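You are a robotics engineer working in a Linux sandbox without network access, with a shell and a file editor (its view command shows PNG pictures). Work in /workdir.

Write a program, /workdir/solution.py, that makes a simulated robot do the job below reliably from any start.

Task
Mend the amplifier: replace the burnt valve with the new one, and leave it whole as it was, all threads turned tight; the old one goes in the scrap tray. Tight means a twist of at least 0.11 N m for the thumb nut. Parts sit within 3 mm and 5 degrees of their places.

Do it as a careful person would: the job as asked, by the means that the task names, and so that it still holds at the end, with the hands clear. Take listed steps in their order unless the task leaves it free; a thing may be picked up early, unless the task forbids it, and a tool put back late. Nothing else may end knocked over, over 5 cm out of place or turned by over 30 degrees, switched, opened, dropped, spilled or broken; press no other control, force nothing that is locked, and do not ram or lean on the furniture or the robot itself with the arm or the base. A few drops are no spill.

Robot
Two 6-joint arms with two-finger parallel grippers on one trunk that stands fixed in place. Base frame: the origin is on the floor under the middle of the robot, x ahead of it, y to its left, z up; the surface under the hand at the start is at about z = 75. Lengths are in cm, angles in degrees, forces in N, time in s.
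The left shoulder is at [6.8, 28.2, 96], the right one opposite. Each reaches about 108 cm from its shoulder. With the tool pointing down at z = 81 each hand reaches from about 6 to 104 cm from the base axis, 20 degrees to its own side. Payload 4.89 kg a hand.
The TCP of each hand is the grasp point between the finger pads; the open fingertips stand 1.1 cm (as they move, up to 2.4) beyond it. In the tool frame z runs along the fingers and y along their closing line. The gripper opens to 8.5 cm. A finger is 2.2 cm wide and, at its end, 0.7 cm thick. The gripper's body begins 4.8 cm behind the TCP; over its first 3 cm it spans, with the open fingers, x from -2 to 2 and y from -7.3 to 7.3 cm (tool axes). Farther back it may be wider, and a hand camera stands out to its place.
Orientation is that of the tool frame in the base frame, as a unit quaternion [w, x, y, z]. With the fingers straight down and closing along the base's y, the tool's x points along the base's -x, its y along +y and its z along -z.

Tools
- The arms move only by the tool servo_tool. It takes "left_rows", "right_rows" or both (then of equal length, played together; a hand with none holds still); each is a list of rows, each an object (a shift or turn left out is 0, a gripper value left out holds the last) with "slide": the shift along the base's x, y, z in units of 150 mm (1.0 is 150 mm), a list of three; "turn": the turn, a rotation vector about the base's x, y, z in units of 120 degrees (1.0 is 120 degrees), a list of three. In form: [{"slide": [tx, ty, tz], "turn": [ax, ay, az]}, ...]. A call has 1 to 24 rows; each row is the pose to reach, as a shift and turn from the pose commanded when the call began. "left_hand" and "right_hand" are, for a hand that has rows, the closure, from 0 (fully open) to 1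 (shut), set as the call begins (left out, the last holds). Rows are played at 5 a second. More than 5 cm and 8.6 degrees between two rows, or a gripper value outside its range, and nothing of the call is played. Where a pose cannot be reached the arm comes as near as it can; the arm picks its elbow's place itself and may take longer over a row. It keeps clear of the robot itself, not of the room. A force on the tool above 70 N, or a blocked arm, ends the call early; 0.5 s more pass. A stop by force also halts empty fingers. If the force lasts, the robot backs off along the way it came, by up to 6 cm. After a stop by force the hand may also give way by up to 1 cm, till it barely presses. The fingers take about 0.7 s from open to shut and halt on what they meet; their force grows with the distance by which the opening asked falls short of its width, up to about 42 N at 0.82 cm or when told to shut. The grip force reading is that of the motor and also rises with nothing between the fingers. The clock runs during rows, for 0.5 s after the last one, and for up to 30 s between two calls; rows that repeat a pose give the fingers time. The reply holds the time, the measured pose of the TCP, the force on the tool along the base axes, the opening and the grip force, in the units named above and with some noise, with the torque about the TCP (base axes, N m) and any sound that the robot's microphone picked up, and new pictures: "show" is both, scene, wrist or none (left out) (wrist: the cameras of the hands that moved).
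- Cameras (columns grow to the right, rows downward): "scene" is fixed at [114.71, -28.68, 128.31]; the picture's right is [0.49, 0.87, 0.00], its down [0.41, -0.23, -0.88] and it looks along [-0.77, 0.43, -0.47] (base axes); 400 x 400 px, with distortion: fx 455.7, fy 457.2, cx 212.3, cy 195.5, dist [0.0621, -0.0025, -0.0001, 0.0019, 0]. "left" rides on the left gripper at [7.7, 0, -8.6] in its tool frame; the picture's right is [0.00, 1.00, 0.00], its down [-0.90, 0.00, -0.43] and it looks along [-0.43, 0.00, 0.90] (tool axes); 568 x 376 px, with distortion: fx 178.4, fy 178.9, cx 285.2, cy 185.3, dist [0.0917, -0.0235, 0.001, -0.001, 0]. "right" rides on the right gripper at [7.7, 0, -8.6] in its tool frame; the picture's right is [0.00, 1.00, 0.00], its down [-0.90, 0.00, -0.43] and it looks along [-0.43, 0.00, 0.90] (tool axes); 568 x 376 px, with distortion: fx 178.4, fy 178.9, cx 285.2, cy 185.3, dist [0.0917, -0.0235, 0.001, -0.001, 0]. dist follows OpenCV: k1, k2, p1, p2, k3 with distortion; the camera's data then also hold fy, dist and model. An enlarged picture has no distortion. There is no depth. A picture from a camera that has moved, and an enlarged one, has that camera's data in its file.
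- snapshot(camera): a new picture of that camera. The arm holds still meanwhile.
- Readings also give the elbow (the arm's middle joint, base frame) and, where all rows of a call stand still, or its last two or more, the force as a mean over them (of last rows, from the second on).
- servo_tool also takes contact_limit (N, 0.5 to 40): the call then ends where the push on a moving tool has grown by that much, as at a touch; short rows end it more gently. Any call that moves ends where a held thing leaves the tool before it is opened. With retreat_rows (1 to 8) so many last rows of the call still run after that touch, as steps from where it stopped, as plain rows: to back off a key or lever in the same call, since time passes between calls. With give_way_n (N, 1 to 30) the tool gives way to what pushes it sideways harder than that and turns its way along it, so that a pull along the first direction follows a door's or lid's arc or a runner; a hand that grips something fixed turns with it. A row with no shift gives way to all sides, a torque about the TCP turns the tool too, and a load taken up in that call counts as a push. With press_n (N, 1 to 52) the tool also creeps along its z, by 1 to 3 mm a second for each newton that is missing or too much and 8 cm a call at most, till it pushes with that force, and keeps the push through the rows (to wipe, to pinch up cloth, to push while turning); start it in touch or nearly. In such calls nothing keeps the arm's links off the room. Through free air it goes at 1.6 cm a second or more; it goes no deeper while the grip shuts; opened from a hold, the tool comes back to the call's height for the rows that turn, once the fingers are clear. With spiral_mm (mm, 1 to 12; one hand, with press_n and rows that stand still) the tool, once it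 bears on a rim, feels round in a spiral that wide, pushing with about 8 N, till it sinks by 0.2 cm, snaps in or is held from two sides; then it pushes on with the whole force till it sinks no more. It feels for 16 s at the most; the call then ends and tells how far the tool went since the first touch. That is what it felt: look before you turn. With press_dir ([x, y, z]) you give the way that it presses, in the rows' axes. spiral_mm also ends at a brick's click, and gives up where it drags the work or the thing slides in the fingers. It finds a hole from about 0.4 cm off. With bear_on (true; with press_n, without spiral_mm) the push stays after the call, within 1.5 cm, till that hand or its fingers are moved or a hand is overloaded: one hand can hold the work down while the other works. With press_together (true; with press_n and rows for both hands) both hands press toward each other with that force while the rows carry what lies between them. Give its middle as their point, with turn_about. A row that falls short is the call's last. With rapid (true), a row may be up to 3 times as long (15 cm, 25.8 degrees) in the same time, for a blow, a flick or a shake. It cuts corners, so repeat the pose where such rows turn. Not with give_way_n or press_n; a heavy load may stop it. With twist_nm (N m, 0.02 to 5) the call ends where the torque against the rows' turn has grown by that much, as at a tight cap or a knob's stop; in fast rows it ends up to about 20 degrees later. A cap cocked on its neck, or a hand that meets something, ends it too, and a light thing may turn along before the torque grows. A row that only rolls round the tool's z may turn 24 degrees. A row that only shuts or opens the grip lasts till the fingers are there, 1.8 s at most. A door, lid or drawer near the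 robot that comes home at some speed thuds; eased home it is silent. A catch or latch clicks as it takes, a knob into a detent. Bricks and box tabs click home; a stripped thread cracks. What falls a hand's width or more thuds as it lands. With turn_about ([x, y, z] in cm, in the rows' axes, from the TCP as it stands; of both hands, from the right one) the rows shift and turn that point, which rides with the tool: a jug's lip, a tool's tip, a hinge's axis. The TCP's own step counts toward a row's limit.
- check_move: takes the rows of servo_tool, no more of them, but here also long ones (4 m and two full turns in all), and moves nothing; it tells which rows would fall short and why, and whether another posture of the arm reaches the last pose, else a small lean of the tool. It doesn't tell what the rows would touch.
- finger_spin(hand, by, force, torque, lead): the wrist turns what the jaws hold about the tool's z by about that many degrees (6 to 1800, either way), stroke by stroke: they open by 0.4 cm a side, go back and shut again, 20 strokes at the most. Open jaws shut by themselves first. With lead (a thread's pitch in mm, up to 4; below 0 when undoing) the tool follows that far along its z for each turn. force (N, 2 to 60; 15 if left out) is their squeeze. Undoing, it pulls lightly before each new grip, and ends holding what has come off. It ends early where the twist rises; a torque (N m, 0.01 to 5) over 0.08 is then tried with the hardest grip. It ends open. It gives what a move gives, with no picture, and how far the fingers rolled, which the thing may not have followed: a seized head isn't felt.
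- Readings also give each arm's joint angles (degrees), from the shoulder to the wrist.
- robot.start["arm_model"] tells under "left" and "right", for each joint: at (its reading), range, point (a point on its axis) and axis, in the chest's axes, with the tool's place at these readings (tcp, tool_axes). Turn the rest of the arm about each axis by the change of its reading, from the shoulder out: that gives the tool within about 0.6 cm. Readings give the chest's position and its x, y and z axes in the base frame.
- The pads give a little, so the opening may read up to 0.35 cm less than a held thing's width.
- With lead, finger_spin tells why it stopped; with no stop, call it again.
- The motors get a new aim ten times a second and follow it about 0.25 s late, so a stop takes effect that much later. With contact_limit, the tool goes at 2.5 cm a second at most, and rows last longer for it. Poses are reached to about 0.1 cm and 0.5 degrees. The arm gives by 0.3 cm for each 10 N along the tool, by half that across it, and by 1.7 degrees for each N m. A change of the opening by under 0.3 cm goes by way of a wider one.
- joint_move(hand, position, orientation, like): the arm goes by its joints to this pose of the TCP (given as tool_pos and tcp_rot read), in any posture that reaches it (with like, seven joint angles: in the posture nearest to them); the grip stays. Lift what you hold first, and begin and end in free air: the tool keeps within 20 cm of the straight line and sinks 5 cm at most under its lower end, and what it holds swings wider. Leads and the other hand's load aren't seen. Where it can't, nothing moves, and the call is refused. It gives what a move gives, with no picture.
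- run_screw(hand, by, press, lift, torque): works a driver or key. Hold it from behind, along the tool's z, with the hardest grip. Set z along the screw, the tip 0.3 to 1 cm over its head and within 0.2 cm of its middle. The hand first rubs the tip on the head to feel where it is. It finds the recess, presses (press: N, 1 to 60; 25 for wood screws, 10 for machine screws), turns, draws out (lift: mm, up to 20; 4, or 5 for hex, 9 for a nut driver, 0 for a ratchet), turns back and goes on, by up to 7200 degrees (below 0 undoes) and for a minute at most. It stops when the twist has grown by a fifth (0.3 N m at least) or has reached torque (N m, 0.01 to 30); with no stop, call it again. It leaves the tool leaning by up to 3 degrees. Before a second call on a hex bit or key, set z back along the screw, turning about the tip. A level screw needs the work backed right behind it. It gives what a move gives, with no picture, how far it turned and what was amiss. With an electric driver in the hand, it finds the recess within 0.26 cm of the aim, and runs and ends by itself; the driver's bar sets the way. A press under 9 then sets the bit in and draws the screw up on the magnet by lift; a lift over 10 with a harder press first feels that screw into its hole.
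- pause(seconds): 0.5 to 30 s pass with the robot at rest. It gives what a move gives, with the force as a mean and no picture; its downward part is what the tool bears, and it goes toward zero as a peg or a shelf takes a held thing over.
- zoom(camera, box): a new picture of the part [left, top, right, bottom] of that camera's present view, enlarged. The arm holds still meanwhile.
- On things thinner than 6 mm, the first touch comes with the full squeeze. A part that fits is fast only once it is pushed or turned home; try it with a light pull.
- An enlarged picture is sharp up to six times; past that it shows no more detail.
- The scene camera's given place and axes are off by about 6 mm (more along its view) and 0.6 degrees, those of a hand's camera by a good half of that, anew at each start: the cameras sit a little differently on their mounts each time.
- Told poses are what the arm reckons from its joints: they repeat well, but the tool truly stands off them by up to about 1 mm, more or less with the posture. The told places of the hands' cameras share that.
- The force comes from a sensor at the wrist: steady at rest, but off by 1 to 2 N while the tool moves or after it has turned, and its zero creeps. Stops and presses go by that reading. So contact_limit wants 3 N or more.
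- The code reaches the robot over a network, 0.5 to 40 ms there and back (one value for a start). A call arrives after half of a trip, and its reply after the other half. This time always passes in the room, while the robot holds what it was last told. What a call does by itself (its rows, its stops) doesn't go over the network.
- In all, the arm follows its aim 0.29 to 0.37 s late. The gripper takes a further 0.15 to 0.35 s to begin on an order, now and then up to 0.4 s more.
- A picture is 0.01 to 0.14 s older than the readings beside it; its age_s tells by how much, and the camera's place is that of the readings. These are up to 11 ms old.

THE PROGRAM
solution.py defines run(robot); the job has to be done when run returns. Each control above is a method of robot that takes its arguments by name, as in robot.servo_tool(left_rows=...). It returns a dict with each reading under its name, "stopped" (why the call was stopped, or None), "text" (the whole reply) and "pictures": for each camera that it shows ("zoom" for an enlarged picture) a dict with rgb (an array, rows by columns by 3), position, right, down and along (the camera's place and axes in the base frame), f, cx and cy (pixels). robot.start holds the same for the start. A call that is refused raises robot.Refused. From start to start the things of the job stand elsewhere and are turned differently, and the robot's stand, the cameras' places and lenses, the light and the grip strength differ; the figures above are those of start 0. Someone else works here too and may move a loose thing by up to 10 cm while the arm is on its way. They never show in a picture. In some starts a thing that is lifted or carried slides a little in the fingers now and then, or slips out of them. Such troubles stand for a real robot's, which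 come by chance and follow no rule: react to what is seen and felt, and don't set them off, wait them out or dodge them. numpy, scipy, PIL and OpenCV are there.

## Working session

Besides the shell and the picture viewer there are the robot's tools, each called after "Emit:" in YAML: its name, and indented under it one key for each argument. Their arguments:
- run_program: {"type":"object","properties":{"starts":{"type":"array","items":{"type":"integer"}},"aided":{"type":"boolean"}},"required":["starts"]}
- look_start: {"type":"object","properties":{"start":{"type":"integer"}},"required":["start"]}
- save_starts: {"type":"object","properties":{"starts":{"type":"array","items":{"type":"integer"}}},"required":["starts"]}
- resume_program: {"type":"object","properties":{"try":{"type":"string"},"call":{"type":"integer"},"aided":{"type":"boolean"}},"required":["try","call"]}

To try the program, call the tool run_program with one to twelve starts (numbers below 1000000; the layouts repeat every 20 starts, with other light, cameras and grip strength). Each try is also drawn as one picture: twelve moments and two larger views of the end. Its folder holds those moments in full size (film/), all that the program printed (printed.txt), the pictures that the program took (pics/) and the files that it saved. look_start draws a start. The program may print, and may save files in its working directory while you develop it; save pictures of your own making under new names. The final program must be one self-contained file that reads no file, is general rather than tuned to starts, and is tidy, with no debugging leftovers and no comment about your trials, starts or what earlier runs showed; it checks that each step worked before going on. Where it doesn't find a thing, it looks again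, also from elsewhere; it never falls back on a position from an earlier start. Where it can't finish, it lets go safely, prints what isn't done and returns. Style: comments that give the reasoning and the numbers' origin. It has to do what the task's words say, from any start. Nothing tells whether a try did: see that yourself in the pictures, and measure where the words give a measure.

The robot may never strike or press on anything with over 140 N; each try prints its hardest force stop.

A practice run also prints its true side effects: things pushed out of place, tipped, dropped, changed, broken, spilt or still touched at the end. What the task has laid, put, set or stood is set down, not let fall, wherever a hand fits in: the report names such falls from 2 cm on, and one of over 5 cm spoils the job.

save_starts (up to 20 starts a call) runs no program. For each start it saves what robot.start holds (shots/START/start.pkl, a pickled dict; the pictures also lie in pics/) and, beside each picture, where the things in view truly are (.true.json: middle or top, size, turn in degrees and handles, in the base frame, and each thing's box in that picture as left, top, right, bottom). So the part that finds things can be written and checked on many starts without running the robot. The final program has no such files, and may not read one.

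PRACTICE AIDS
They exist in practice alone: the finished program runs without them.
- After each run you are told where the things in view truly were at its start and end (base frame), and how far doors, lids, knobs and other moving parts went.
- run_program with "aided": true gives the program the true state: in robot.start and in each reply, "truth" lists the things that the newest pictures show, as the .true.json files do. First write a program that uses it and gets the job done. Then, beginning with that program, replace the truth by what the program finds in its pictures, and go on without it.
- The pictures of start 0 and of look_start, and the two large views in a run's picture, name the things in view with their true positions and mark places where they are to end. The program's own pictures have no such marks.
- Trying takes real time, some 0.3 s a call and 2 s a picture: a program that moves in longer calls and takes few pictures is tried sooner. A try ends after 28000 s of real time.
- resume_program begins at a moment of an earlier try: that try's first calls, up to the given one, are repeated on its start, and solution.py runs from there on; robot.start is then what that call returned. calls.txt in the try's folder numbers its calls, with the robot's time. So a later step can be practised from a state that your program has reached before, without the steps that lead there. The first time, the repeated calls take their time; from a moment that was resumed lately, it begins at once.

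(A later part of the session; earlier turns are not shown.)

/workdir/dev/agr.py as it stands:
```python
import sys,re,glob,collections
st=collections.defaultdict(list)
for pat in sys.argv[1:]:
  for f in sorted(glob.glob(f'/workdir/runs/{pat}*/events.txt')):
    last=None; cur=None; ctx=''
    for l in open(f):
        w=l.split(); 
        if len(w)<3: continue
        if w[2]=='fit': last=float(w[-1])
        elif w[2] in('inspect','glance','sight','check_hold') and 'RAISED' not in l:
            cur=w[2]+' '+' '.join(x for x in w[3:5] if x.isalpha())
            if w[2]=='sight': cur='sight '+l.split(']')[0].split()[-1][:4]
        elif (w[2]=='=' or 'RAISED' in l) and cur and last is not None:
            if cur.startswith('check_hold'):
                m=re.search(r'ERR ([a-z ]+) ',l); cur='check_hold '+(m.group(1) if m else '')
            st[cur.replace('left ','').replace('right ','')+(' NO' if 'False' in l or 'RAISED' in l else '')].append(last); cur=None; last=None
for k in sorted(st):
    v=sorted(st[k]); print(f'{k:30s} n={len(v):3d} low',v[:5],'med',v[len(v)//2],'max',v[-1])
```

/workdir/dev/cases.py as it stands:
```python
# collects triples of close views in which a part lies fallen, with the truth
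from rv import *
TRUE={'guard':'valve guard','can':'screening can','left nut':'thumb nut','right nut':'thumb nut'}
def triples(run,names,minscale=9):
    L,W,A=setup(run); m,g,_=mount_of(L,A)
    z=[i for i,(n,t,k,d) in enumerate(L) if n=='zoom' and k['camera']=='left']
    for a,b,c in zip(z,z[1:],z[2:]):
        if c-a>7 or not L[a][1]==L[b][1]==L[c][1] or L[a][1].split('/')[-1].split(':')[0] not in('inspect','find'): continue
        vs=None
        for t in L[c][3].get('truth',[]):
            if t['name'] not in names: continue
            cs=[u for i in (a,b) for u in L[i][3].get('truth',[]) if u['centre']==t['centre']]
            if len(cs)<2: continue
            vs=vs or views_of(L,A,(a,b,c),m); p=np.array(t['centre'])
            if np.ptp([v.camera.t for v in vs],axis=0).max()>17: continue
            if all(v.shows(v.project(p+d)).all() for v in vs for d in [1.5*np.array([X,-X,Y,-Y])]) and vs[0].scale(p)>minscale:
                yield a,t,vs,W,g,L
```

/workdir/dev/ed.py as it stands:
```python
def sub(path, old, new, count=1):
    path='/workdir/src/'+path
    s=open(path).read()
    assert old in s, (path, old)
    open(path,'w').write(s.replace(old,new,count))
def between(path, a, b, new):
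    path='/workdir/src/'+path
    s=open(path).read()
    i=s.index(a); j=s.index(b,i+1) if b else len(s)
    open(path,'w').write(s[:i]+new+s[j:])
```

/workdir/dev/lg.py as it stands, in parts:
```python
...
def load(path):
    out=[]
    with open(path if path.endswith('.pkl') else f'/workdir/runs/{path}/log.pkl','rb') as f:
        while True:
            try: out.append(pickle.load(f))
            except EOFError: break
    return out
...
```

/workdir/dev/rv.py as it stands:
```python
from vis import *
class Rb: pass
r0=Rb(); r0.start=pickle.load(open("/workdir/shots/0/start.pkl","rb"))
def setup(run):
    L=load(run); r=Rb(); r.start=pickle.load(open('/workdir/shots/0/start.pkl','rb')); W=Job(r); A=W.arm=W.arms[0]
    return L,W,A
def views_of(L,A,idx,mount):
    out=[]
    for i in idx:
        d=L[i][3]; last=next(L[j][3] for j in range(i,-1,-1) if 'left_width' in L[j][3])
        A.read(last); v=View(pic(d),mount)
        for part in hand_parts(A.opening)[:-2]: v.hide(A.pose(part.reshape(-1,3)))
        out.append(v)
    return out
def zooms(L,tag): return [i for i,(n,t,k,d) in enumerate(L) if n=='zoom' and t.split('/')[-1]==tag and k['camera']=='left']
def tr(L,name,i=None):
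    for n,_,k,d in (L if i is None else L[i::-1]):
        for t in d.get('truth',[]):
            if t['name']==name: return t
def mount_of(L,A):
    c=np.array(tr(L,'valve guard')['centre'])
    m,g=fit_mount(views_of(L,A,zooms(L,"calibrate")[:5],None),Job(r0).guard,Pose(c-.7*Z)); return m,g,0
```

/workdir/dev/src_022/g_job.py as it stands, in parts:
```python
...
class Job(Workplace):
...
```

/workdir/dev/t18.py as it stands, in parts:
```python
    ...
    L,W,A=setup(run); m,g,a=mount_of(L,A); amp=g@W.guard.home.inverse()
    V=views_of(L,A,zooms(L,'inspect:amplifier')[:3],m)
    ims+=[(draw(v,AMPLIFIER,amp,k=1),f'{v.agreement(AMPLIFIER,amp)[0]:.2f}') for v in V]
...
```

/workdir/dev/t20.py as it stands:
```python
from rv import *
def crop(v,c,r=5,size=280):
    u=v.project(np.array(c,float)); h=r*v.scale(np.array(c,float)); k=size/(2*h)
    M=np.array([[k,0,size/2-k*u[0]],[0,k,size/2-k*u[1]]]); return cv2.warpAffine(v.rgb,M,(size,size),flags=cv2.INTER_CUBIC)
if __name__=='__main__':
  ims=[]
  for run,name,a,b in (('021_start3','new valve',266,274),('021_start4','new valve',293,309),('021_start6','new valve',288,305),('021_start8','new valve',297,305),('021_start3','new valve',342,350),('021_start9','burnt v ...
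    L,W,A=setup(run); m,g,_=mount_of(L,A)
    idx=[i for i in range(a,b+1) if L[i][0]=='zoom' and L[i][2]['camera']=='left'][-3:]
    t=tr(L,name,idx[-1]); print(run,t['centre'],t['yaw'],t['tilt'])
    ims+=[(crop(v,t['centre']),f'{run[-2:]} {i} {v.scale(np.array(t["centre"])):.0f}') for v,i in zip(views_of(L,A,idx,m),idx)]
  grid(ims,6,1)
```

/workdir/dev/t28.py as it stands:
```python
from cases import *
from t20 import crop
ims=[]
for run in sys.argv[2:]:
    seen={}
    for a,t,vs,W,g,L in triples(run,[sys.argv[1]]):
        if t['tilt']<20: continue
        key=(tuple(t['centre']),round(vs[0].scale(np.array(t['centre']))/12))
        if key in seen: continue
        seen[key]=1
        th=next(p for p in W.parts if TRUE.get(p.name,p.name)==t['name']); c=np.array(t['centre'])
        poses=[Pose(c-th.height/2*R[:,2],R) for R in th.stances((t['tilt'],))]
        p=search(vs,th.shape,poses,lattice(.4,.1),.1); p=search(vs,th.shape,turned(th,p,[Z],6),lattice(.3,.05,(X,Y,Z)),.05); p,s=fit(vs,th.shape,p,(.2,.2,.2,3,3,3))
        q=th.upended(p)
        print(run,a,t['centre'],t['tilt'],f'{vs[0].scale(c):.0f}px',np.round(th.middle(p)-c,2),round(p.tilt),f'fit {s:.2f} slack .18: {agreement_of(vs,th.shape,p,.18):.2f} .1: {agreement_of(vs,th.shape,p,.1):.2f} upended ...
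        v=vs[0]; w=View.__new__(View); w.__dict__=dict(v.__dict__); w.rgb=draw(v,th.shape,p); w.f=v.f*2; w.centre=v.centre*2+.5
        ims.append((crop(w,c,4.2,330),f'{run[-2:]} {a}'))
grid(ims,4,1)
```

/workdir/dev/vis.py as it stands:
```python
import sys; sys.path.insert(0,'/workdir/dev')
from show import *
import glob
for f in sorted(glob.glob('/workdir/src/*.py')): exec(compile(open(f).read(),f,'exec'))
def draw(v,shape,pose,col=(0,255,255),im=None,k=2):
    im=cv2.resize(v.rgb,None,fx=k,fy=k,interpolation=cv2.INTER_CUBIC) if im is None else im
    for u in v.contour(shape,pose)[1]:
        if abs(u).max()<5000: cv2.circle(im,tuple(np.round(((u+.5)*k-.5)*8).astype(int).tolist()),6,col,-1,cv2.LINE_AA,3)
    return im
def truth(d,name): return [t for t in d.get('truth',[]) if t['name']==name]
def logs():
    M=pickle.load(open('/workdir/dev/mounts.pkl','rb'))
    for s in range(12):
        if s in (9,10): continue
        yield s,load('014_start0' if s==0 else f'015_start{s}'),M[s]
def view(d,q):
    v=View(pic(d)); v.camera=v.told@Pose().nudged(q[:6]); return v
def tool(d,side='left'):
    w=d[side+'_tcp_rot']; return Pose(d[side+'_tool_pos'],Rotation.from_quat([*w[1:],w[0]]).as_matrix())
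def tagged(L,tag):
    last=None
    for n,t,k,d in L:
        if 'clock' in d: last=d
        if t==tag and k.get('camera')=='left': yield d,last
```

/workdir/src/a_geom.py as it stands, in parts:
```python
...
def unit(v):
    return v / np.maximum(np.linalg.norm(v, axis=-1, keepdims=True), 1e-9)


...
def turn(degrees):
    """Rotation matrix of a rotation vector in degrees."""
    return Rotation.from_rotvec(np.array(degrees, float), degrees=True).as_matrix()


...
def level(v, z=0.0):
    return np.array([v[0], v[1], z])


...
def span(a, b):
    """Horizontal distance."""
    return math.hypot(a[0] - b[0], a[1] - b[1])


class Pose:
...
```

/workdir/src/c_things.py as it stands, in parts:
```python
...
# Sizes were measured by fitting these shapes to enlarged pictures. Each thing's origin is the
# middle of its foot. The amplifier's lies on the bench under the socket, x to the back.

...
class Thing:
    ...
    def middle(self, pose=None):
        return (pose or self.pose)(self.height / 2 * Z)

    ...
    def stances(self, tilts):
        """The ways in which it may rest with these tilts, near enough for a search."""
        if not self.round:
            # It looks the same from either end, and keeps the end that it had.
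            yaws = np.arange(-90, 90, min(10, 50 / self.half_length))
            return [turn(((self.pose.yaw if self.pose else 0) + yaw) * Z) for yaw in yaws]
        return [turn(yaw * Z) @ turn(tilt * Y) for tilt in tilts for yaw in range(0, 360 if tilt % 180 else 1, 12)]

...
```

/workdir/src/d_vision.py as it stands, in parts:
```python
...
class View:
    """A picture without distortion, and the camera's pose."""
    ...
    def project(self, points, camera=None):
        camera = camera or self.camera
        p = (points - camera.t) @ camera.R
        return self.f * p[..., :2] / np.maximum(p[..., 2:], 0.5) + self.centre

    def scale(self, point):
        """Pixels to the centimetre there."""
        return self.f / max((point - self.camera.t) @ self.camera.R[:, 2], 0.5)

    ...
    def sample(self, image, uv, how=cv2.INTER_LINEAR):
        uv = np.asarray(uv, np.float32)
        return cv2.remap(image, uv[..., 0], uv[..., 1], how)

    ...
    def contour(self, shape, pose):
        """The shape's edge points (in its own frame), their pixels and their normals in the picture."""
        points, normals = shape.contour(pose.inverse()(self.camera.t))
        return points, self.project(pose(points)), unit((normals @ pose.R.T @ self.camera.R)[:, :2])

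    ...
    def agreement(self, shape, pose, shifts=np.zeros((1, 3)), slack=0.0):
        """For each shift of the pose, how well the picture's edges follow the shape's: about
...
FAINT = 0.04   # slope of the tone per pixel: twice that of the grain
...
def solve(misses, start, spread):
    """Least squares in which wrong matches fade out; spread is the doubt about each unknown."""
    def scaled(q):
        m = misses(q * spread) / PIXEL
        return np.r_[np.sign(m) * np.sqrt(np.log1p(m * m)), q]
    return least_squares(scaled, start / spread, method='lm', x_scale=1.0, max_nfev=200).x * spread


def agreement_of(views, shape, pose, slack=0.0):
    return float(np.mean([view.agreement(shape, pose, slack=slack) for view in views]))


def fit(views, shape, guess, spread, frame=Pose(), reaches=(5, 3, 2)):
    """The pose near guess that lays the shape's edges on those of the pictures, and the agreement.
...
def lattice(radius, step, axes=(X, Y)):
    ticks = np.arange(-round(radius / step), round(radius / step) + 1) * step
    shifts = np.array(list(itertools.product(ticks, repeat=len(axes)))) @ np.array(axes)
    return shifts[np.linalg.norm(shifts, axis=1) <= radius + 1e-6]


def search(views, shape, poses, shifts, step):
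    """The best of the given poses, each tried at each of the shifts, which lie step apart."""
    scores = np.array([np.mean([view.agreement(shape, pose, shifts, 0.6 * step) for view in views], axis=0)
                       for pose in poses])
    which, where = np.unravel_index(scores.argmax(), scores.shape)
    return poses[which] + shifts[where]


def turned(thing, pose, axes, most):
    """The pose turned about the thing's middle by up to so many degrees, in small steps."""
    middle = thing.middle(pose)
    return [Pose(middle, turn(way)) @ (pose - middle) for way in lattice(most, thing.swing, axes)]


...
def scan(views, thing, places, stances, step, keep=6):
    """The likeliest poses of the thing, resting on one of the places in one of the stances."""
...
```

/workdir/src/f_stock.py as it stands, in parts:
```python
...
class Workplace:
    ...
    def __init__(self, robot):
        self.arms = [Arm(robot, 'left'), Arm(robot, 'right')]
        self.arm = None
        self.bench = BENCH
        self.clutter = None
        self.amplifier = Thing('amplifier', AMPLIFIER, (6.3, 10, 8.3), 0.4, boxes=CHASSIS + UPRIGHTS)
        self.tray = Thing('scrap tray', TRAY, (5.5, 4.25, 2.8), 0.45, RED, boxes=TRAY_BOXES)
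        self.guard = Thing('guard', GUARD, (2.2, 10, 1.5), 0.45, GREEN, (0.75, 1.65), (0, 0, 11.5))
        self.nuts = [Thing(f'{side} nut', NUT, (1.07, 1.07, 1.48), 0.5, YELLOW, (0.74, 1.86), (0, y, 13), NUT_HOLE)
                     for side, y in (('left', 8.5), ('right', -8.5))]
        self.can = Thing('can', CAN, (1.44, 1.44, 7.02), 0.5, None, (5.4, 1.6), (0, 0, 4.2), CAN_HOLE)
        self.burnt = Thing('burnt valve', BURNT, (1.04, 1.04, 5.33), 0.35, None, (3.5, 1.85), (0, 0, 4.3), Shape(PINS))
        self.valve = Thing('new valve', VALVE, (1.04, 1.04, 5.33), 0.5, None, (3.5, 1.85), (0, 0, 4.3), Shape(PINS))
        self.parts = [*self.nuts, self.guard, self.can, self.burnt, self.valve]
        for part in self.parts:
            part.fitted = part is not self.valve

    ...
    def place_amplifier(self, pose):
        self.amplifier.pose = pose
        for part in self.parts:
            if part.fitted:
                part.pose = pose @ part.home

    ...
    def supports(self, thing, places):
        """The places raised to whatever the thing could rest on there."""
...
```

View /workdir/view/m.png

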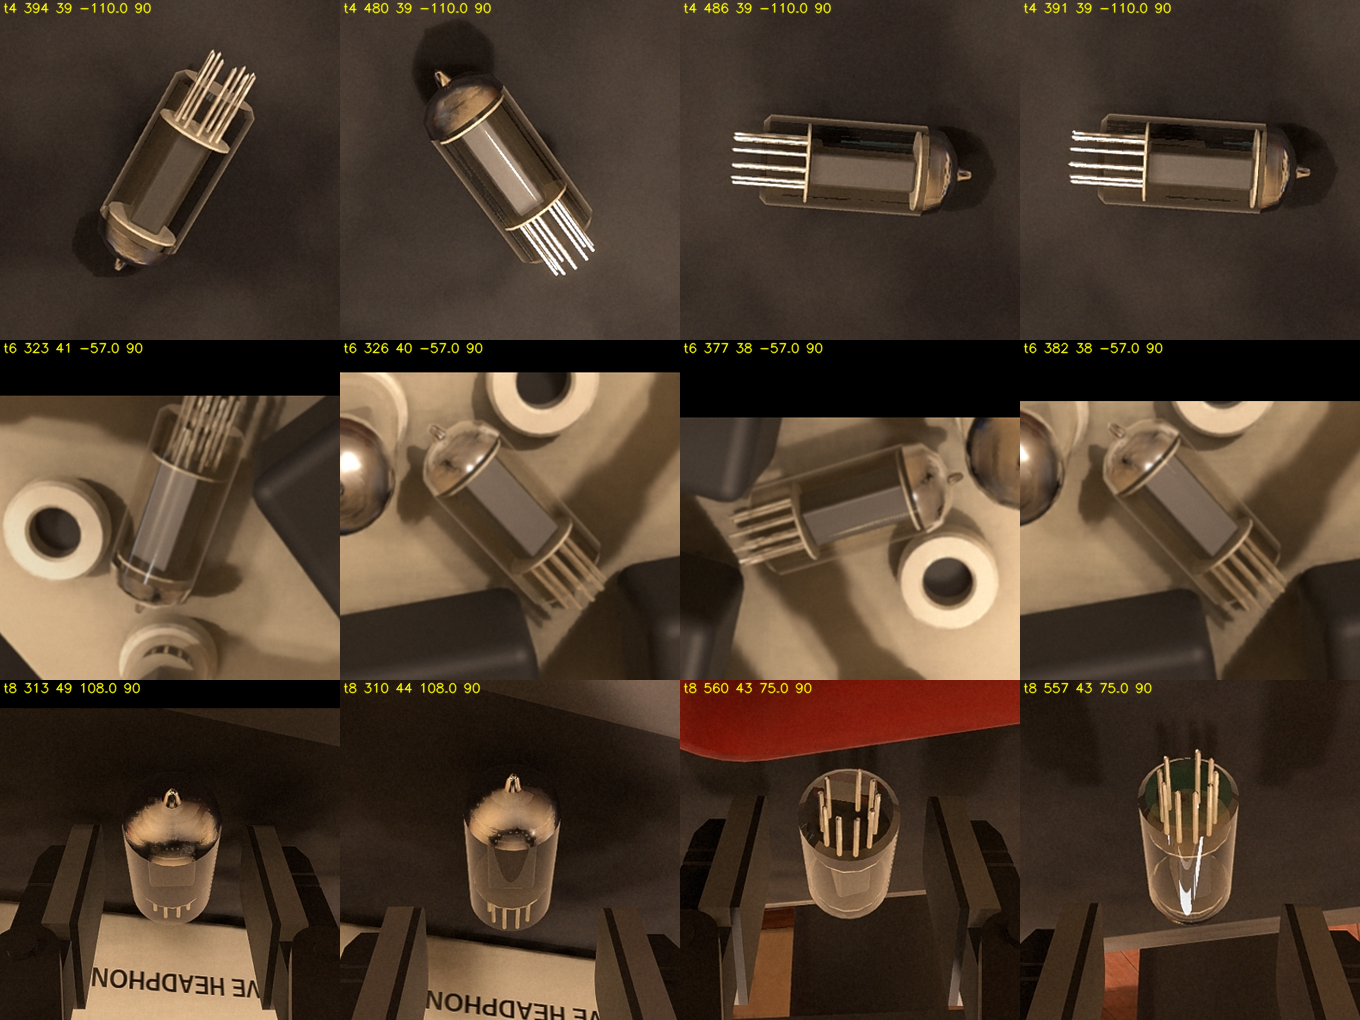

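```bash
cd /workdir/dev && sed -i "s/if u\['centre'\]==t\['centre'\]/if u.get('centre')==t['centre']/" cases.py && python t28.py "new valve" 021_start3 021_start4 021_start6 021_start8
```

```text
021_start3 344 [64.8, 3.7, 76.1] 90 13px [0.27 0.07 0.04] 89 fit 0.36 slack .18: 0.28 .1: 0.36 upended 0.18; mark 0.37 0.19
021_start3 537 [64.8, 3.7, 76.1] 90 39px [ 0.26 -0.01  0.05] 91 fit 0.51 slack .18: 0.24 .1: 0.37 upended 0.07; mark 0.67 -0.21
021_start4 303 [65.4, 39.0, 76.1] 90 13px [-0.09  0.03 -0.6 ] 93 fit 0.49 slack .18: 0.38 .1: 0.49 upended 0.08; mark 0.63 -0.11
021_start4 391 [65.4, 39.0, 76.1] 90 39px [-0.07  0.11 -0.18] 90 fit 0.57 slack .18: 0.19 .1: 0.38 upended 0.07; mark 0.78 -0.17
021_start6 291 [78.8, 16.8, 80.3] 90 16px [0.21 0.08 0.15] 92 fit 0.27 slack .18: 0.12 .1: 0.23 upended 0.04; mark 0.34 0.02
021_start6 323 [78.8, 16.8, 80.3] 90 41px [0.21 0.1  0.06] 90 fit 0.42 slack .18: 0.14 .1: 0.24 upended 0.12; mark 0.54 -0.07
021_start8 267 [51.7, 1.3, 76.1] 90 13px [ 0.24  0.07 -0.1 ] 88 fit 0.46 slack .18: 0.38 .1: 0.46 upended 0.11; mark 0.63 -0.04
021_start8 299 [51.7, 1.3, 76.1] 90 39px [ 0.21  0.06 -0.08] 89 fit 0.58 slack .18: 0.31 .1: 0.39 upended 0.09; mark 0.74 -0.10
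021_start8 619 [70.8, 47.3, 76.1] 90 12px [ 0.13 -0.09 -0.05] 89 fit 0.40 slack .18: 0.15 .1: 0.40 upended 0.14; mark 0.71 0.03
```

View /workdir/view/m.png

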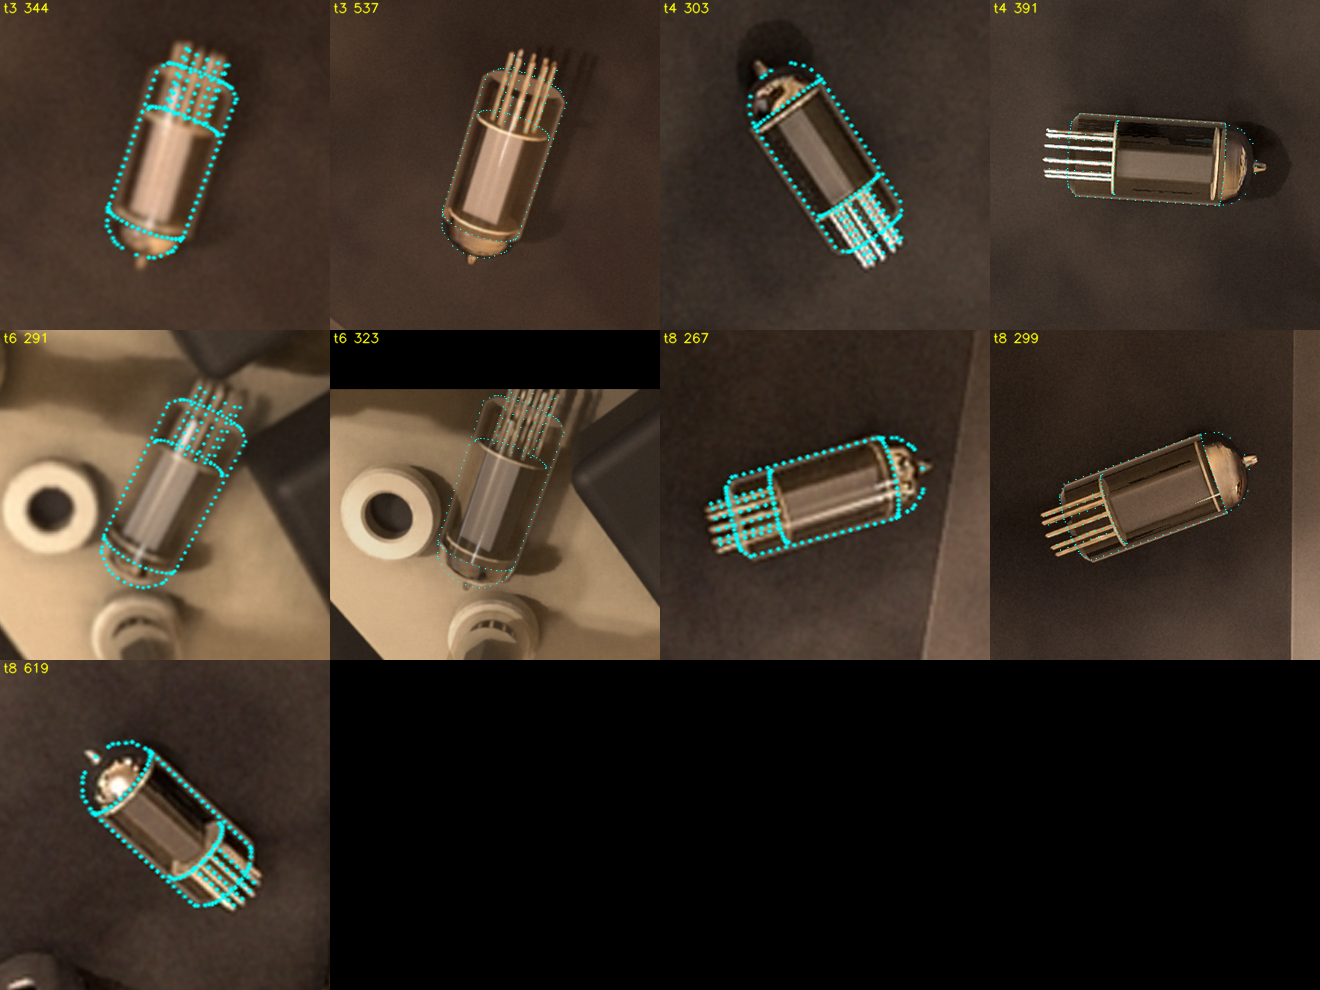

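```bash
cd /workdir/dev && cat > mkcases.py <<'EOF'
# local find views with truth -> cases.pkl
from cases import *
out=[]
runs=[r.split('/')[-1] for r in sorted(glob.glob('/workdir/runs/02[012]_*'))]
for run in runs:
    L,W,A=setup(run); m,g,_=mount_of(L,A); seen=set()
    z=[i for i,(n,t,k,d) in enumerate(L) if n=='zoom' and k['camera']=='left']
    for a,b,c in zip(z,z[1:],z[2:]):
        tag=L[a][1].split('/')[-1]
        if c-a>7 or not L[a][1]==L[b][1]==L[c][1] or not tag.startswith('find:'): continue
        name=tag[5:]; vs=views_of(L,A,(a,b,c),m)
        ts=[t for t in L[c][3].get('truth',[]) if t['name']==TRUE.get(name,name)]
        mid=np.mean([v.camera.t for v in vs],axis=0)
        ts=[t for t in ts if span(t['centre'],mid)<13]
        if not ts: continue
        t=min(ts,key=lambda t:span(t['centre'],mid))
        if (name,tuple(t['centre'])) in seen: continue
        seen.add((name,tuple(t['centre'])))
        al={u['name']+str(u['centre'][1]>0 and u['name']=='thumb nut' and u['centre']):u for n,_,k,d in L[:c+1] for u in d.get('truth',[]) if 'centre' in u and u['name'] in('amplifier','scrap tray')}
        out.append(dict(run=run,i=a,name=name,t=t,bench=g.t[2]-11.5,amp=tr(L,'amplifier',c),tray=tr(L,'scrap tray',c),
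            views=[(cv2.imencode('.png',v.rgb)[1],v.f,v.centre,v.camera.t,v.camera.R,cv2.imencode('.png',v.open)[1]) for v in vs]))
        print(run,a,name,t['centre'],t['tilt'])
pickle.dump(out,open('cases.pkl','wb'))
EOF
python mkcases.py | wc -l
cat > t29.py <<'EOF'
from rv import *
import time
def mkview(x):
    rgb,f,c,t,R,o=x
    v=View(dict(rgb=cv2.imdecode(rgb,1),f=f,cx=c[0],cy=c[1],position=t,right=R[:,0],down=R[:,1],along=R[:,2])); v.open=cv2.imdecode(o,0); return v
def tensor(self, blur):
    blur = round(max(blur, 1.0))
    if blur not in self.fields:
        soft = cv2.GaussianBlur(self.tone, (0, 0), 1)
        gx, gy = (cv2.Sobel(soft, -1, *order) / 8 for order in ((1, 0), (0, 1)))
        xx, yy, xy = (gx * gx).sum(2), (gy * gy).sum(2), (gx * gy).sum(2)
        field = np.dstack([xx - yy, 2 * xy]) / (xx + yy + FAINT ** 2)[..., None]
        if blur>1:
            if MODE=='tensor':
                T=cv2.GaussianBlur(np.dstack([xx-yy,2*xy,xx+yy]),(0,0),0.7*blur); field=T[...,:2]/(T[...,2:]+FAINT**2)
            else:
                field=cv2.GaussianBlur(field,(0,0),0.8*blur); field/=np.hypot(np.linalg.norm(field,axis=2,keepdims=True),0.25)
        self.fields[blur] = field * self.open[..., None]
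    return self.fields[blur]
old=View.field
def prepare(c):
    W=Job(r0); W.arm=W.arms[0]; W.bench=c['bench']; a=c['amp']['centre']; W.place_amplifier(Pose((a[0]-3,a[1],W.bench)))
    for p in W.parts: p.lost=True
    W.tray.pose=Pose(level(c['tray']['centre'],W.bench),turn((c['tray']['yaw'])*Z))
    return W,next(p for p in W.parts if p.name==c['name'])
if __name__=='__main__':
  n=0
  for c in pickle.load(open('cases.pkl','rb')):
    if c['name']=='guard': continue
    if c['name']=='burnt valve' and c['run'][:3]!='021':
        n+=1
        if n%4: continue
    W,th=prepare(c); t=np.array(c['t']['centre']); line=f"{c['run']} {c['i']} {c['name']} t{c['t']['tilt']}"
    pl=W.supports(th,level(t,W.bench)+lattice(7,.3)+(.1,.13,0))
    for MODE in ('old','tensor','spread'):
        View.field=old if MODE=='old' else tensor
        vs=[mkview(x) for x in c['views']]
        gs=scan(vs,th,pl,th.stances((0,90) if 'valve' in th.name else (0,90,180)),0.3,keep=9)
        sc=[(agreement_of(vs,th.shape,p,.18),np.linalg.norm(th.middle(p)-t)<.9 and abs(abs(90-p.tilt)-abs(90-c['t']['tilt']))<30) for p in gs]
        line+=f" | {max([s for s,ok in sc if ok],default=0):.2f} vs {max([s for s,ok in sc if not ok],default=0):.2f}"
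    print(line,flush=True)
EOF
python t29.py
```

```text
49
020_start10 350 left nut t0 | 0.94 vs 0.85 | 0.91 vs 0.82 | 0.92 vs 0.83
020_start12 87 left nut t0 | 0.84 vs 0.43 | 0.79 vs 0.37 | 0.89 vs 0.41
020_start13 367 right nut t0 | 0.94 vs 0.00 | 0.91 vs 0.00 | 0.91 vs 0.00
020_start13 407 right nut t0 | 0.00 vs 0.75 | 0.00 vs 0.69 | 0.00 vs 0.74
020_start5 178 burnt valve t90 | 0.45 vs 0.45 | 0.45 vs 0.43 | 0.49 vs 0.47
020_start7 89 left nut t0 | 0.86 vs 0.36 | 0.80 vs 0.30 | 0.88 vs 0.38
020_start7 346 left nut t0 | 0.94 vs 0.27 | 0.91 vs 0.25 | 0.91 vs 0.28
021_start1 101 left nut t0 | 0.91 vs 0.00 | 0.90 vs 0.00 | 0.91 vs 0.00
021_start2 154 can t90 | 0.75 vs 0.51 | 0.76 vs 0.45 | 0.77 vs 0.50
021_start3 153 can t0 | 0.66 vs 0.33 | 0.66 vs 0.27 | 0.77 vs 0.35
021_start3 223 burnt valve t90 | 0.00 vs 0.48 | 0.00 vs 0.44 | 0.00 vs 0.49
021_start3 260 new valve t0 | 0.65 vs 0.25 | 0.69 vs 0.19 | 0.73 vs 0.25
021_start3 344 new valve t90 | 0.28 vs 0.24 | 0.32 vs 0.22 | 0.38 vs 0.25
021_start4 162 can t0 | 0.85 vs 0.29 | 0.84 vs 0.24 | 0.87 vs 0.26
021_start4 241 burnt valve t90 | 0.55 vs 0.44 | 0.54 vs 0.41 | 0.63 vs 0.45
021_start4 303 new valve t90 | 0.32 vs 0.22 | 0.37 vs 0.18 | 0.42 vs 0.19
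021_start6 196 burnt valve t90 | 0.49 vs 0.33 | 0.44 vs 0.26 | 0.50 vs 0.37
021_start6 257 burnt valve t90 | 0.43 vs 0.46 | 0.00 vs 0.42 | 0.00 vs 0.49
021_start6 299 new valve t90 | 0.00 vs 0.42 | 0.00 vs 0.42 | 0.00 vs 0.45
021_start8 227 burnt valve t90 | 0.42 vs 0.45 | 0.45 vs 0.41 | 0.53 vs 0.46
021_start8 267 new valve t90 | 0.30 vs 0.36 | 0.41 vs 0.35 | 0.46 vs 0.36
021_start8 520 new valve t0 | 0.75 vs 0.23 | 0.78 vs 0.23 | 0.84 vs 0.26
021_start8 619 new valve t90 | 0.00 vs 0.29 | 0.34 vs 0.29 | 0.38 vs 0.33
021_start9 156 can t0 | 0.73 vs 0.30 | 0.74 vs 0.28 | 0.81 vs 0.31
021_start9 234 burnt valve t5 | 0.34 vs 0.31 | 0.38 vs 0.27 | 0.48 vs 0.31
022_start23 185 burnt valve t90 | 0.50 vs 0.48 | 0.45 vs 0.44 | 0.52 vs 0.49
022_start23 316 left nut t0 | 0.90 vs 0.00 | 0.87 vs 0.00 | 0.88 vs 0.00
022_start26 554 right nut t0 | 0.93 vs 0.00 | 0.90 vs 0.00 | 0.91 vs 0.00
022_start29 185 burnt valve t90 | 0.50 vs 0.47 | 0.48 vs 0.42 | 0.55 vs 0.47
022_start37 97 left nut t180 | 0.92 vs 0.00 | 0.90 vs 0.00 | 0.90 vs 0.00
022_start37 228 burnt valve t90 | 0.50 vs 0.43 | 0.46 vs 0.40 | 0.52 vs 0.44
022_start37 743 left nut t140 | 0.00 vs 0.54 | 0.00 vs 0.46 | 0.00 vs 0.54
```

```bash
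cd /workdir && PYTHONPATH=dev:$PYTHONPATH python - <<'EOF'
from ed import *
between('d_vision.py', "    def field(self, blur):", "    def agreement(", '''    def field(self, blur):
        """Cosine and sine of twice the direction of the edge at each pixel, faded where it is faint.
        Spreading the directions, and not the picture, keeps thin lines such as a valve's pins."""
        blur = round(max(blur, 1.0))
        if blur not in self.fields:
            if blur == 1:
                soft = cv2.GaussianBlur(self.tone, (0, 0), 1)
                gx, gy = (cv2.Sobel(soft, -1, *order) / 8 for order in ((1, 0), (0, 1)))
                xx, yy, xy = (gx * gx).sum(2), (gy * gy).sum(2), (gx * gy).sum(2)
                field = np.dstack([xx - yy, 2 * xy]) / (xx + yy + FAINT ** 2)[..., None]
            else:
                field = cv2.GaussianBlur(self.field(1), (0, 0), 0.8 * blur)
                field /= np.hypot(np.linalg.norm(field, axis=2, keepdims=True), 0.25)
            self.fields[blur] = field * self.open[..., None]
        return self.fields[blur]

''')
EOF
grep -n "field(1.5)" src/*.py
cd dev; cat > mkcases2.py <<'EOF'
# close inspect views (any outcome) for valves and can, with all truth -> cases2.pkl
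from cases import *
out=[]
runs=[r.split('/')[-1] for r in sorted(glob.glob('/workdir/runs/021_*'))]+['022_start21','022_start22','022_start23','022_start24','022_start26','022_start28','022_start29']
for run in runs:
    L,W,A=setup(run); m,g,_=mount_of(L,A); seen=set()
    z=[i for i,(n,t,k,d) in enumerate(L) if n=='zoom' and k['camera']=='left']
    for a,b,c in zip(z,z[1:],z[2:]):
        tag=L[a][1].split('/')[-1]
        if c-a>7 or not L[a][1]==L[b][1]==L[c][1] or not tag.startswith('inspect:'): continue
        name=tag[8:]
        if 'valve' not in name and name!='can': continue
        vs=views_of(L,A,(a,b,c),m)
        if np.ptp([v.camera.t for v in vs],axis=0).max()>17: continue
        M=np.zeros((3,3)); r=np.zeros(3)
        for v in vs:
            d=unit(v.camera.R@np.r_[(np.array([284,188])-v.centre)/v.f,1]); P=np.eye(3)-np.outer(d,d); M+=P; r+=P@v.camera.t
        p=np.linalg.solve(M,r)
        ts=[t for t in L[c][3].get('truth',[]) if t['name']==TRUE.get(name,name) and span(t['centre'],p)<2.5]
        key=(name,bool(ts),*np.round(p[:2]/3))
        if key in seen: continue
        seen.add(key)
        near=[u['name'] for u in L[c][3].get('truth',[]) if 'centre' in u and span(u['centre'],p)<3.5]
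        out.append(dict(run=run,i=a,name=name,t=ts[0] if ts else None,p=p,near=near,bench=g.t[2]-11.5,amp=tr(L,'amplifier',c),tray=tr(L,'scrap tray',c),
            views=[(cv2.imencode('.png',v.rgb)[1],v.f,v.centre,v.camera.t,v.camera.R,cv2.imencode('.png',v.open)[1]) for v in vs]))
print(len(out),sum(c['t'] is not None for c in out))
pickle.dump(out,open('cases2.pkl','wb'))
EOF
python mkcases2.py
cat > t30.py <<'EOF'
from t29 import *
def centred(self, shape, pose, shifts=np.zeros((1, 3)), slack=0.0):
    points, _, normals = self.contour(shape, pose)
    twice = np.c_[normals[:, 0] ** 2 - normals[:, 1] ** 2, 2 * normals[:, 0] * normals[:, 1]]
    twice -= K*twice.mean(0); twice/=np.linalg.norm(twice,axis=1).mean()
    uv = self.project(pose(points) + shifts[:, None])
    found = self.sample(self.field(slack * self.scale(pose.t)), uv)
    shown = self.sample(self.open, uv, cv2.INTER_NEAREST).sum(1)
    return (found * twice).sum((1, 2)) / np.maximum(shown, 0.6 * len(points))
plain=View.agreement; K=1
if __name__=='__main__':
  for c in pickle.load(open('cases2.pkl','rb')):
    W,th=prepare(c); vs=[mkview(x) for x in c['views']]
    pl=W.supports(th,level(c['p'],W.bench)+lattice(2,.25)); pl=pl[np.linalg.norm((pl-c['p'])[:,:2],axis=1)<3]
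    line=f"{c['run']} {c['i']:4d} {c['name']:11s} {'TRUE t%3d'%c['t']['tilt'] if c['t'] else 'false    '}"
    View.agreement=centred
    res=[]
    for g in scan(vs,th,pl,th.stances((0,90)),0.25,keep=3):
        p=g
        for _ in range(2): p=search(vs,th.shape,turned(th,p,p.R.T[[0,1]],3*th.swing),lattice(.4,.1,(X,Y,Z)),.1)
        res+=[fit(vs,th.shape,s,(.2,.2,.2,3,3,3)) for s in (g,p)]
    if res:
        p,s=max(res,key=lambda r:r[1]); View.agreement=plain
        line+=f" centred {s:.2f} plain {agreement_of(vs,th.shape,p):.2f} mark {np.mean([v.agreement(th.mark,p)[0] if len(v.contour(th.mark,p)[0]) else np.nan for v in vs]):.2f} tilt {p.tilt:3.0f}"+(f" err {np.linalg.norm(th.middle(p)-c['t']['centre']):.2f}" if c['t'] else f" {c['near']}")
    print(line,flush=True)
EOF
timeout 560 python t30.py | sort -k3,5 -s
```

```text
src/d_vision.py:111:        edges = np.linalg.norm(self.field(1.5), axis=2)
115 53
021_start3  231 burnt valve TRUE t 90 centred 0.54 plain 0.55 mark 0.17 tilt  88 err 0.28
021_start4  249 burnt valve TRUE t 90 centred 0.56 plain 0.55 mark 0.24 tilt  88 err 0.28
021_start6  204 burnt valve TRUE t 90 centred 0.42 plain 0.42 mark 0.24 tilt  88 err 0.29
021_start6  265 burnt valve TRUE t 90 centred 0.50 plain 0.50 mark 0.30 tilt  88 err 0.28
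021_start8  235 burnt valve TRUE t 90 centred 0.51 plain 0.54 mark 0.21 tilt  89 err 0.28
022_start21  190 burnt valve TRUE t 90 centred 0.55 plain 0.57 mark 0.27 tilt  88 err 0.17
022_start22  194 burnt valve TRUE t 90 centred 0.50 plain 0.50 mark 0.23 tilt  89 err 0.09
022_start23  193 burnt valve TRUE t 90 centred 0.51 plain 0.53 mark 0.22 tilt  88 err 0.12
022_start24  198 burnt valve TRUE t 90 centred 0.45 plain 0.49 mark 0.26 tilt  89 err 0.21
022_start26  190 burnt valve TRUE t 90 centred 0.56 plain 0.58 mark 0.36 tilt  89 err 0.22
022_start28  206 burnt valve TRUE t 90 centred 0.56 plain 0.56 mark 0.24 tilt  88 err 0.21
022_start29  193 burnt valve TRUE t 90 centred 0.49 plain 0.52 mark 0.28 tilt  88 err 0.15
021_start9  242 burnt valve false     centred 0.18 plain 0.20 mark 0.23 tilt 101 []
021_start9  250 burnt valve false     centred 0.12 plain 0.06 mark -0.01 tilt  99 []
021_start9  258 burnt valve false     centred 0.11 plain 0.06 mark 0.00 tilt 100 []
021_start9  261 burnt valve false     centred 0.11 plain 0.10 mark 0.00 tilt  97 []
021_start9  298 burnt valve false     centred 0.37 plain 0.39 mark nan tilt  16 ['valve holder']
021_start2  162 can         TRUE t 90 centred 0.67 plain 0.69 mark -0.05 tilt  89 err 0.08
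021_start3  161 can         TRUE t  0 centred 0.72 plain 0.73 mark 0.94 tilt   0 err 0.14
021_start4  170 can         TRUE t  0 centred 0.87 plain 0.89 mark 0.97 tilt   0 err 0.11
021_start9  164 can         TRUE t  0 centred 0.80 plain 0.80 mark 0.93 tilt   0 err 0.15
022_start21  254 can         TRUE t  0 centred 0.70 plain 0.71 mark 0.90 tilt   0 err 0.09
022_start22  511 can         TRUE t  0 centred 0.71 plain 0.72 mark 0.85 tilt   0 err 0.10
022_start23  257 can         TRUE t  0 centred 0.72 plain 0.72 mark 0.90 tilt   0 err 0.08
022_start24  260 can         TRUE t  0 centred 0.75 plain 0.75 mark 0.95 tilt   0 err 0.08
022_start26  442 can         TRUE t  0 centred 0.77 plain 0.78 mark 0.96 tilt   0 err 0.01
022_start28  274 can         TRUE t  0 centred 0.71 plain 0.71 mark 0.89 tilt   0 err 0.20
022_start29  258 can         TRUE t  0 centred 0.77 plain 0.78 mark 0.93 tilt   0 err 0.10
021_start1   58 new valve   TRUE t  0 centred 0.82 plain 0.82 mark nan tilt   0 err 0.12
021_start11   58 new valve   TRUE t  0 centred 0.81 plain 0.81 mark nan tilt   0 err 0.11
021_start2   58 new valve   TRUE t  0 centred 0.80 plain 0.80 mark nan tilt   0 err 0.16
021_start3   58 new valve   TRUE t  0 centred 0.82 plain 0.81 mark nan tilt   0 err 0.15
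021_start3  537 new valve   TRUE t 90 centred 0.47 plain 0.52 mark 0.67 tilt  86 err 0.22
021_start4   58 new valve   TRUE t  0 centred 0.85 plain 0.86 mark nan tilt   0 err 0.22
021_start4  391 new valve   TRUE t 90 centred 0.52 plain 0.57 mark 0.75 tilt  90 err 0.24
021_start4  483 new valve   TRUE t 90
021_start6   58 new valve   TRUE t  0 centred 0.79 plain 0.79 mark nan tilt   0 err 0.20
021_start6  326 new valve   TRUE t 90 centred 0.23 plain 0.25 mark 0.19 tilt  93 err 0.92
021_start6  329 new valve   TRUE t 90 centred 0.42 plain 0.45 mark 0.52 tilt  88 err 0.18
021_start6  379 new valve   TRUE t 90 centred 0.35 plain 0.41 mark 0.59 tilt  90 err 0.25
021_start8   58 new valve   TRUE t  0 centred 0.84 plain 0.85 mark nan tilt   0 err 0.11
021_start8  299 new valve   TRUE t 90 centred 0.53 plain 0.58 mark 0.74 tilt  89 err 0.24
021_start8  528 new valve   TRUE t  0 centred 0.79 plain 0.79 mark nan tilt   0 err 0.17
021_start9   58 new valve   TRUE t  0 centred 0.79 plain 0.79 mark nan tilt   0 err 0.06
022_start21   58 new valve   TRUE t  0 centred 0.84 plain 0.84 mark nan tilt   0 err 0.13
022_start21  220 new valve   TRUE t  1 centred 0.63 plain 0.63 mark nan tilt   1 err 0.14
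022_start22   58 new valve   TRUE t  0 centred 0.79 plain 0.79 mark nan tilt   0 err 0.16
022_start22  370 new valve   TRUE t  0 centred 0.60 plain 0.60 mark nan tilt   0 err 0.12
022_start23   58 new valve   TRUE t  0 centred 0.85 plain 0.86 mark nan tilt   0 err 0.10
022_start23  223 new valve   TRUE t  1 centred 0.64 plain 0.65 mark nan tilt   1 err 0.11
022_start24   58 new valve   TRUE t  0 centred 0.81 plain 0.81 mark nan tilt   0 err 0.12
022_start24  228 new valve   TRUE t  0 centred 0.62 plain 0.61 mark nan tilt   0 err 0.14
022_start26   58 new valve   TRUE t  0 centred 0.79 plain 0.79 mark nan tilt   0 err 0.23
022_start26  369 new valve   TRUE t  1 centred 0.63 plain 0.64 mark nan tilt   1 err 0.21
022_start28   58 new valve   TRUE t  0 centred 0.80 plain 0.80 mark nan tilt   0 err 0.07
022_start28  239 new valve   TRUE t  1 centred 0.55 plain 0.58 mark nan tilt   1 err 0.11
022_start29   58 new valve   TRUE t  0 centred 0.79 plain 0.79 mark nan tilt   0 err 0.10
022_start29  225 new valve   TRUE t  1 centred 0.56 plain 0.57 mark nan tilt   1 err 0.18
021_start3  352 new valve   false     centred 0.43 plain 0.46 mark 0.20 tilt  88 ['burnt valve', 'scrap tray']
021_start3  371 new valve   false     centred 0.31 plain 0.33 mark 0.18 tilt  84 ['burnt valve', 'scrap tray']
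021_start3  374 new valve   false    
021_start3  376 new valve   false    
021_start3  408 new valve   false     centred 0.44 plain 0.44 mark nan tilt  20 ['valve holder']
021_start3  432 new valve   false     centred 0.49 plain 0.50 mark nan tilt  13 ['thumb nut']
021_start3  464 new valve   false     centred 0.26 plain 0.29 mark 0.17 tilt  92 ['battery']
021_start3  467 new valve   false    
021_start3  470 new valve   false     centred 0.33 plain 0.35 mark nan tilt  14 ['battery']
021_start3  472 new valve   false     centred 0.23 plain 0.29 mark 0.31 tilt  88 ['battery']
021_start3  529 new valve   false     centred 0.43 plain 0.45 mark nan tilt  13 ['thumb nut']
021_start3  540 new valve   false    
021_start3  543 new valve   false    
021_start4  311 new valve   false     centred 0.43 plain 0.42 mark nan tilt  18 ['valve holder']
021_start4  319 new valve   false    
021_start4  327 new valve   false     centred 0.43 plain 0.44 mark nan tilt  12 ['thumb nut']
021_start4  330 new valve   false    
021_start4  333 new valve   false     centred 0.19 plain 0.21 mark nan tilt   4 ['thumb nut']
021_start4  335 new valve   false     centred 0.43 plain 0.44 mark nan tilt  15 ['thumb nut']
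021_start4  375 new valve   false     centred 0.22 plain 0.22 mark nan tilt  16 ['amplifier']
021_start4  383 new valve   false     centred 0.29 plain 0.29 mark nan tilt   9 ['charger switch']
021_start4  431 new valve   false     centred 0.25 plain 0.27 mark 0.16 tilt  92 ['battery']
021_start4  486 new valve   false    
021_start4  496 new valve   false    
021_start4  499 new valve   false     centred 0.13 plain 0.12 mark nan tilt   4 []
021_start4  502 new valve   false    
021_start4  504 new valve   false     centred 0.42 plain 0.45 mark 0.26 tilt  88 ['burnt valve', 'scrap tray']
021_start6  307 new valve   false    
021_start6  315 new valve   false     centred 0.46 plain 0.44 mark nan tilt  16 ['valve holder']
021_start6  323 new valve   false     centred 0.17 plain 0.18 mark nan tilt  13 ['new valve']
021_start6  331 new valve   false     centred 0.33 plain 0.32 mark nan tilt  16 ['new valve', 'amplifier']
021_start6  363 new valve   false     centred 0.44 plain 0.42 mark nan tilt  21 ['valve holder']
021_start6  387 new valve   false     centred 0.46 plain 0.48 mark nan tilt  16 ['thumb nut']
021_start6  419 new valve   false     centred 0.25 plain 0.26 mark nan tilt  16 ['battery']
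021_start6  422 new valve   false     centred 0.25 plain 0.27 mark 0.13 tilt  94 ['battery']
021_start6  425 new valve   false    
021_start6  427 new valve   false     centred 0.24 plain 0.28 mark 0.16 tilt  90 []
021_start6  430 new valve   false    
021_start6  441 new valve   false    
021_start6  443 new valve   false    
021_start6  475 new valve   false     centred 0.39 plain 0.42 mark 0.35 tilt  88 ['burnt valve', 'scrap tray']
021_start6  499 new valve   false    
021_start8  275 new valve   false     centred 0.40 plain 0.38 mark nan tilt  18 ['amplifier']
021_start8  286 new valve   false     centred 0.36 plain 0.35 mark nan tilt  17 ['power valve', 'amplifier']
021_start8  289 new valve   false    
021_start8  291 new valve   false     centred 0.14 plain 0.13 mark nan tilt  10 []
021_start8  627 new valve   false     centred 0.21 plain 0.22 mark 0.09 tilt  86 ['valve guard']
021_start8  630 new valve   false     centred 0.20 plain 0.21 mark 0.14 tilt  81 ['valve guard']
021_start8  633 new valve   false     centred 0.21 plain 0.23 mark 0.25 tilt  75 ['valve guard']
021_start8  641 new valve   false     centred 0.22 plain 0.21 mark -0.01 tilt  99 []
021_start8  646 new valve   false     centred 0.20 plain 0.13 mark -0.12 tilt  83 []
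021_start8  684 new valve   false     centred 0.38 plain 0.39 mark nan tilt  16 ['valve holder']
021_start8  700 new valve   false     centred 0.42 plain 0.44 mark nan tilt  12 ['thumb nut']
021_start8  708 new valve   false     centred 0.40 plain 0.43 mark 0.17 tilt  87 ['burnt valve', 'scrap tray']
021_start8  743 new valve   false    
021_start8  756 new valve   false     centred 0.22 plain 0.25 mark 0.30 tilt  89 ['battery']
021_start8  796 new valve   false     centred 0.46 plain 0.47 mark nan tilt  17 ['thumb nut']
```

```bash
cd /workdir && python dev/agr.py 022 2>&1 | tail -30; python - <<'EOF'
import sys; sys.path.insert(0,'/workdir/dev')
from lg import *
L=load('022_start21')
print(L[0][3].keys())
print(L[0][3]['arm_model']['left'])
EOF
```

```text
check_hold burnt valve         n= 12 low [0.77, 0.79, 0.81, 0.81, 0.81] med 0.82 max 0.87
check_hold can                 n= 52 low [0.61, 0.62, 0.63, 0.64, 0.64] med 0.8 max 0.9
check_hold guard               n= 34 low [0.58, 0.67, 0.67, 0.68, 0.68] med 0.77 max 0.92
check_hold new valve           n= 28 low [0.53, 0.57, 0.58, 0.58, 0.59] med 0.64 max 0.83
check_hold nut                 n= 86 low [0.61, 0.61, 0.61, 0.61, 0.61] med 0.74 max 0.95
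glance burnt valve             n= 24 low [0.62, 0.63, 0.64, 0.67, 0.67] med 0.71 max 0.75
glance can                     n= 48 low [0.65, 0.68, 0.68, 0.68, 0.69] med 0.8 max 0.92
glance guard                   n= 46 low [0.65, 0.65, 0.68, 0.68, 0.69] med 0.79 max 0.97
glance new valve               n= 24 low [0.74, 0.75, 0.77, 0.78, 0.78] med 0.81 max 0.87
glance nut                     n= 98 low [0.63, 0.63, 0.64, 0.65, 0.65] med 0.73 max 0.89
glance nut NO                  n=  2 low [0.05, 0.08] med 0.08 max 0.08
glance scrap tray              n= 12 low [0.71, 0.71, 0.72, 0.74, 0.74] med 0.76 max 0.83
inspect amplifier              n= 24 low [0.54, 0.54, 0.54, 0.54, 0.55] med 0.7 max 0.76
inspect burnt valve            n= 12 low [0.6, 0.63, 0.64, 0.65, 0.67] med 0.7 max 0.71
inspect can                    n= 11 low [0.71, 0.71, 0.71, 0.72, 0.73] med 0.73 max 0.78
inspect guard                  n= 11 low [0.74, 0.74, 0.75, 0.75, 0.76] med 0.76 max 0.79
inspect new valve              n= 24 low [0.45, 0.56, 0.56, 0.58, 0.6] med 0.66 max 0.86
inspect nut                    n= 24 low [0.63, 0.66, 0.66, 0.67, 0.67] med 0.72 max 0.89
inspect scrap tray             n= 24 low [0.78, 0.78, 0.79, 0.79, 0.79] med 0.82 max 0.84
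sight 12.5                     n= 22 low [0.51, 0.52, 0.53, 0.54, 0.56] med 0.59 max 0.65
sight 13.5                     n= 29 low [0.64, 0.66, 0.73, 0.74, 0.75] med 0.85 max 0.93
sight 6.                       n= 32 low [0.37, 0.37, 0.39, 0.41, 0.61] med 0.74 max 0.91
sight 6. NO                    n=  4 low [0.31, 0.32, 0.32, 0.33] med 0.32 max 0.33
dict_keys(['stopped', 'text', 'clock', 'left_tool_pos', 'left_tcp_rot', 'left_wrist_force', 'left_ft_torque', 'left_width', 'left_gripper_force', 'left_joint angles', 'left_elbow', 'right_tool_pos', 'right_tcp_rot', 'right_wrist_force', 'right_ft_torque', 'right_width', 'right_gripper_force', 'right_joint angles', 'right_elbow', 'chest position', 'chest axes', 'truth', 'pictures', 'arm_model'])
{'at': [6.11, -3.42, 0.0, 99.15, 95.76, 90.0, 6.09], 'range': [[-170.0, 170.0], [-95.0, 112.0], [0.0, 0.0], [2.0, 164.0], [-66.0, 273.0], [-170.0, 170.0], [-175.0, 175.0]], 'point': [[6.0, 42.0, 0.0], [4.53, 28.28, 0.0], [4.53, 28.28, 0.0], [3.41, 41.57, 42.42], [42.19, 37.42, 38.51], [40.84, 24.8, 38.51], [50.79, 23.73, 28.51]], 'axis': [[0.0, 0.0, -1.0], [0.1064, 0.9943, 0.0], [0.0, 0.0, 0.0], [0.1064, 0.9943, 0.0], [-0.1064, -0.9943, 0.0], [0.9943, -0.1064, 0.0004], [-0.0004, 0.0, 1.0]], 'slides': [False, False, False, False, False, False, False], 'tcp': [50.79, 23.73, 14.31], 'tool_axes': [[-1.0, 0.0002, -0.0004], [0.0002, 1.0, 0.0], [0.0004, 0.0, -1.0]]}
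```

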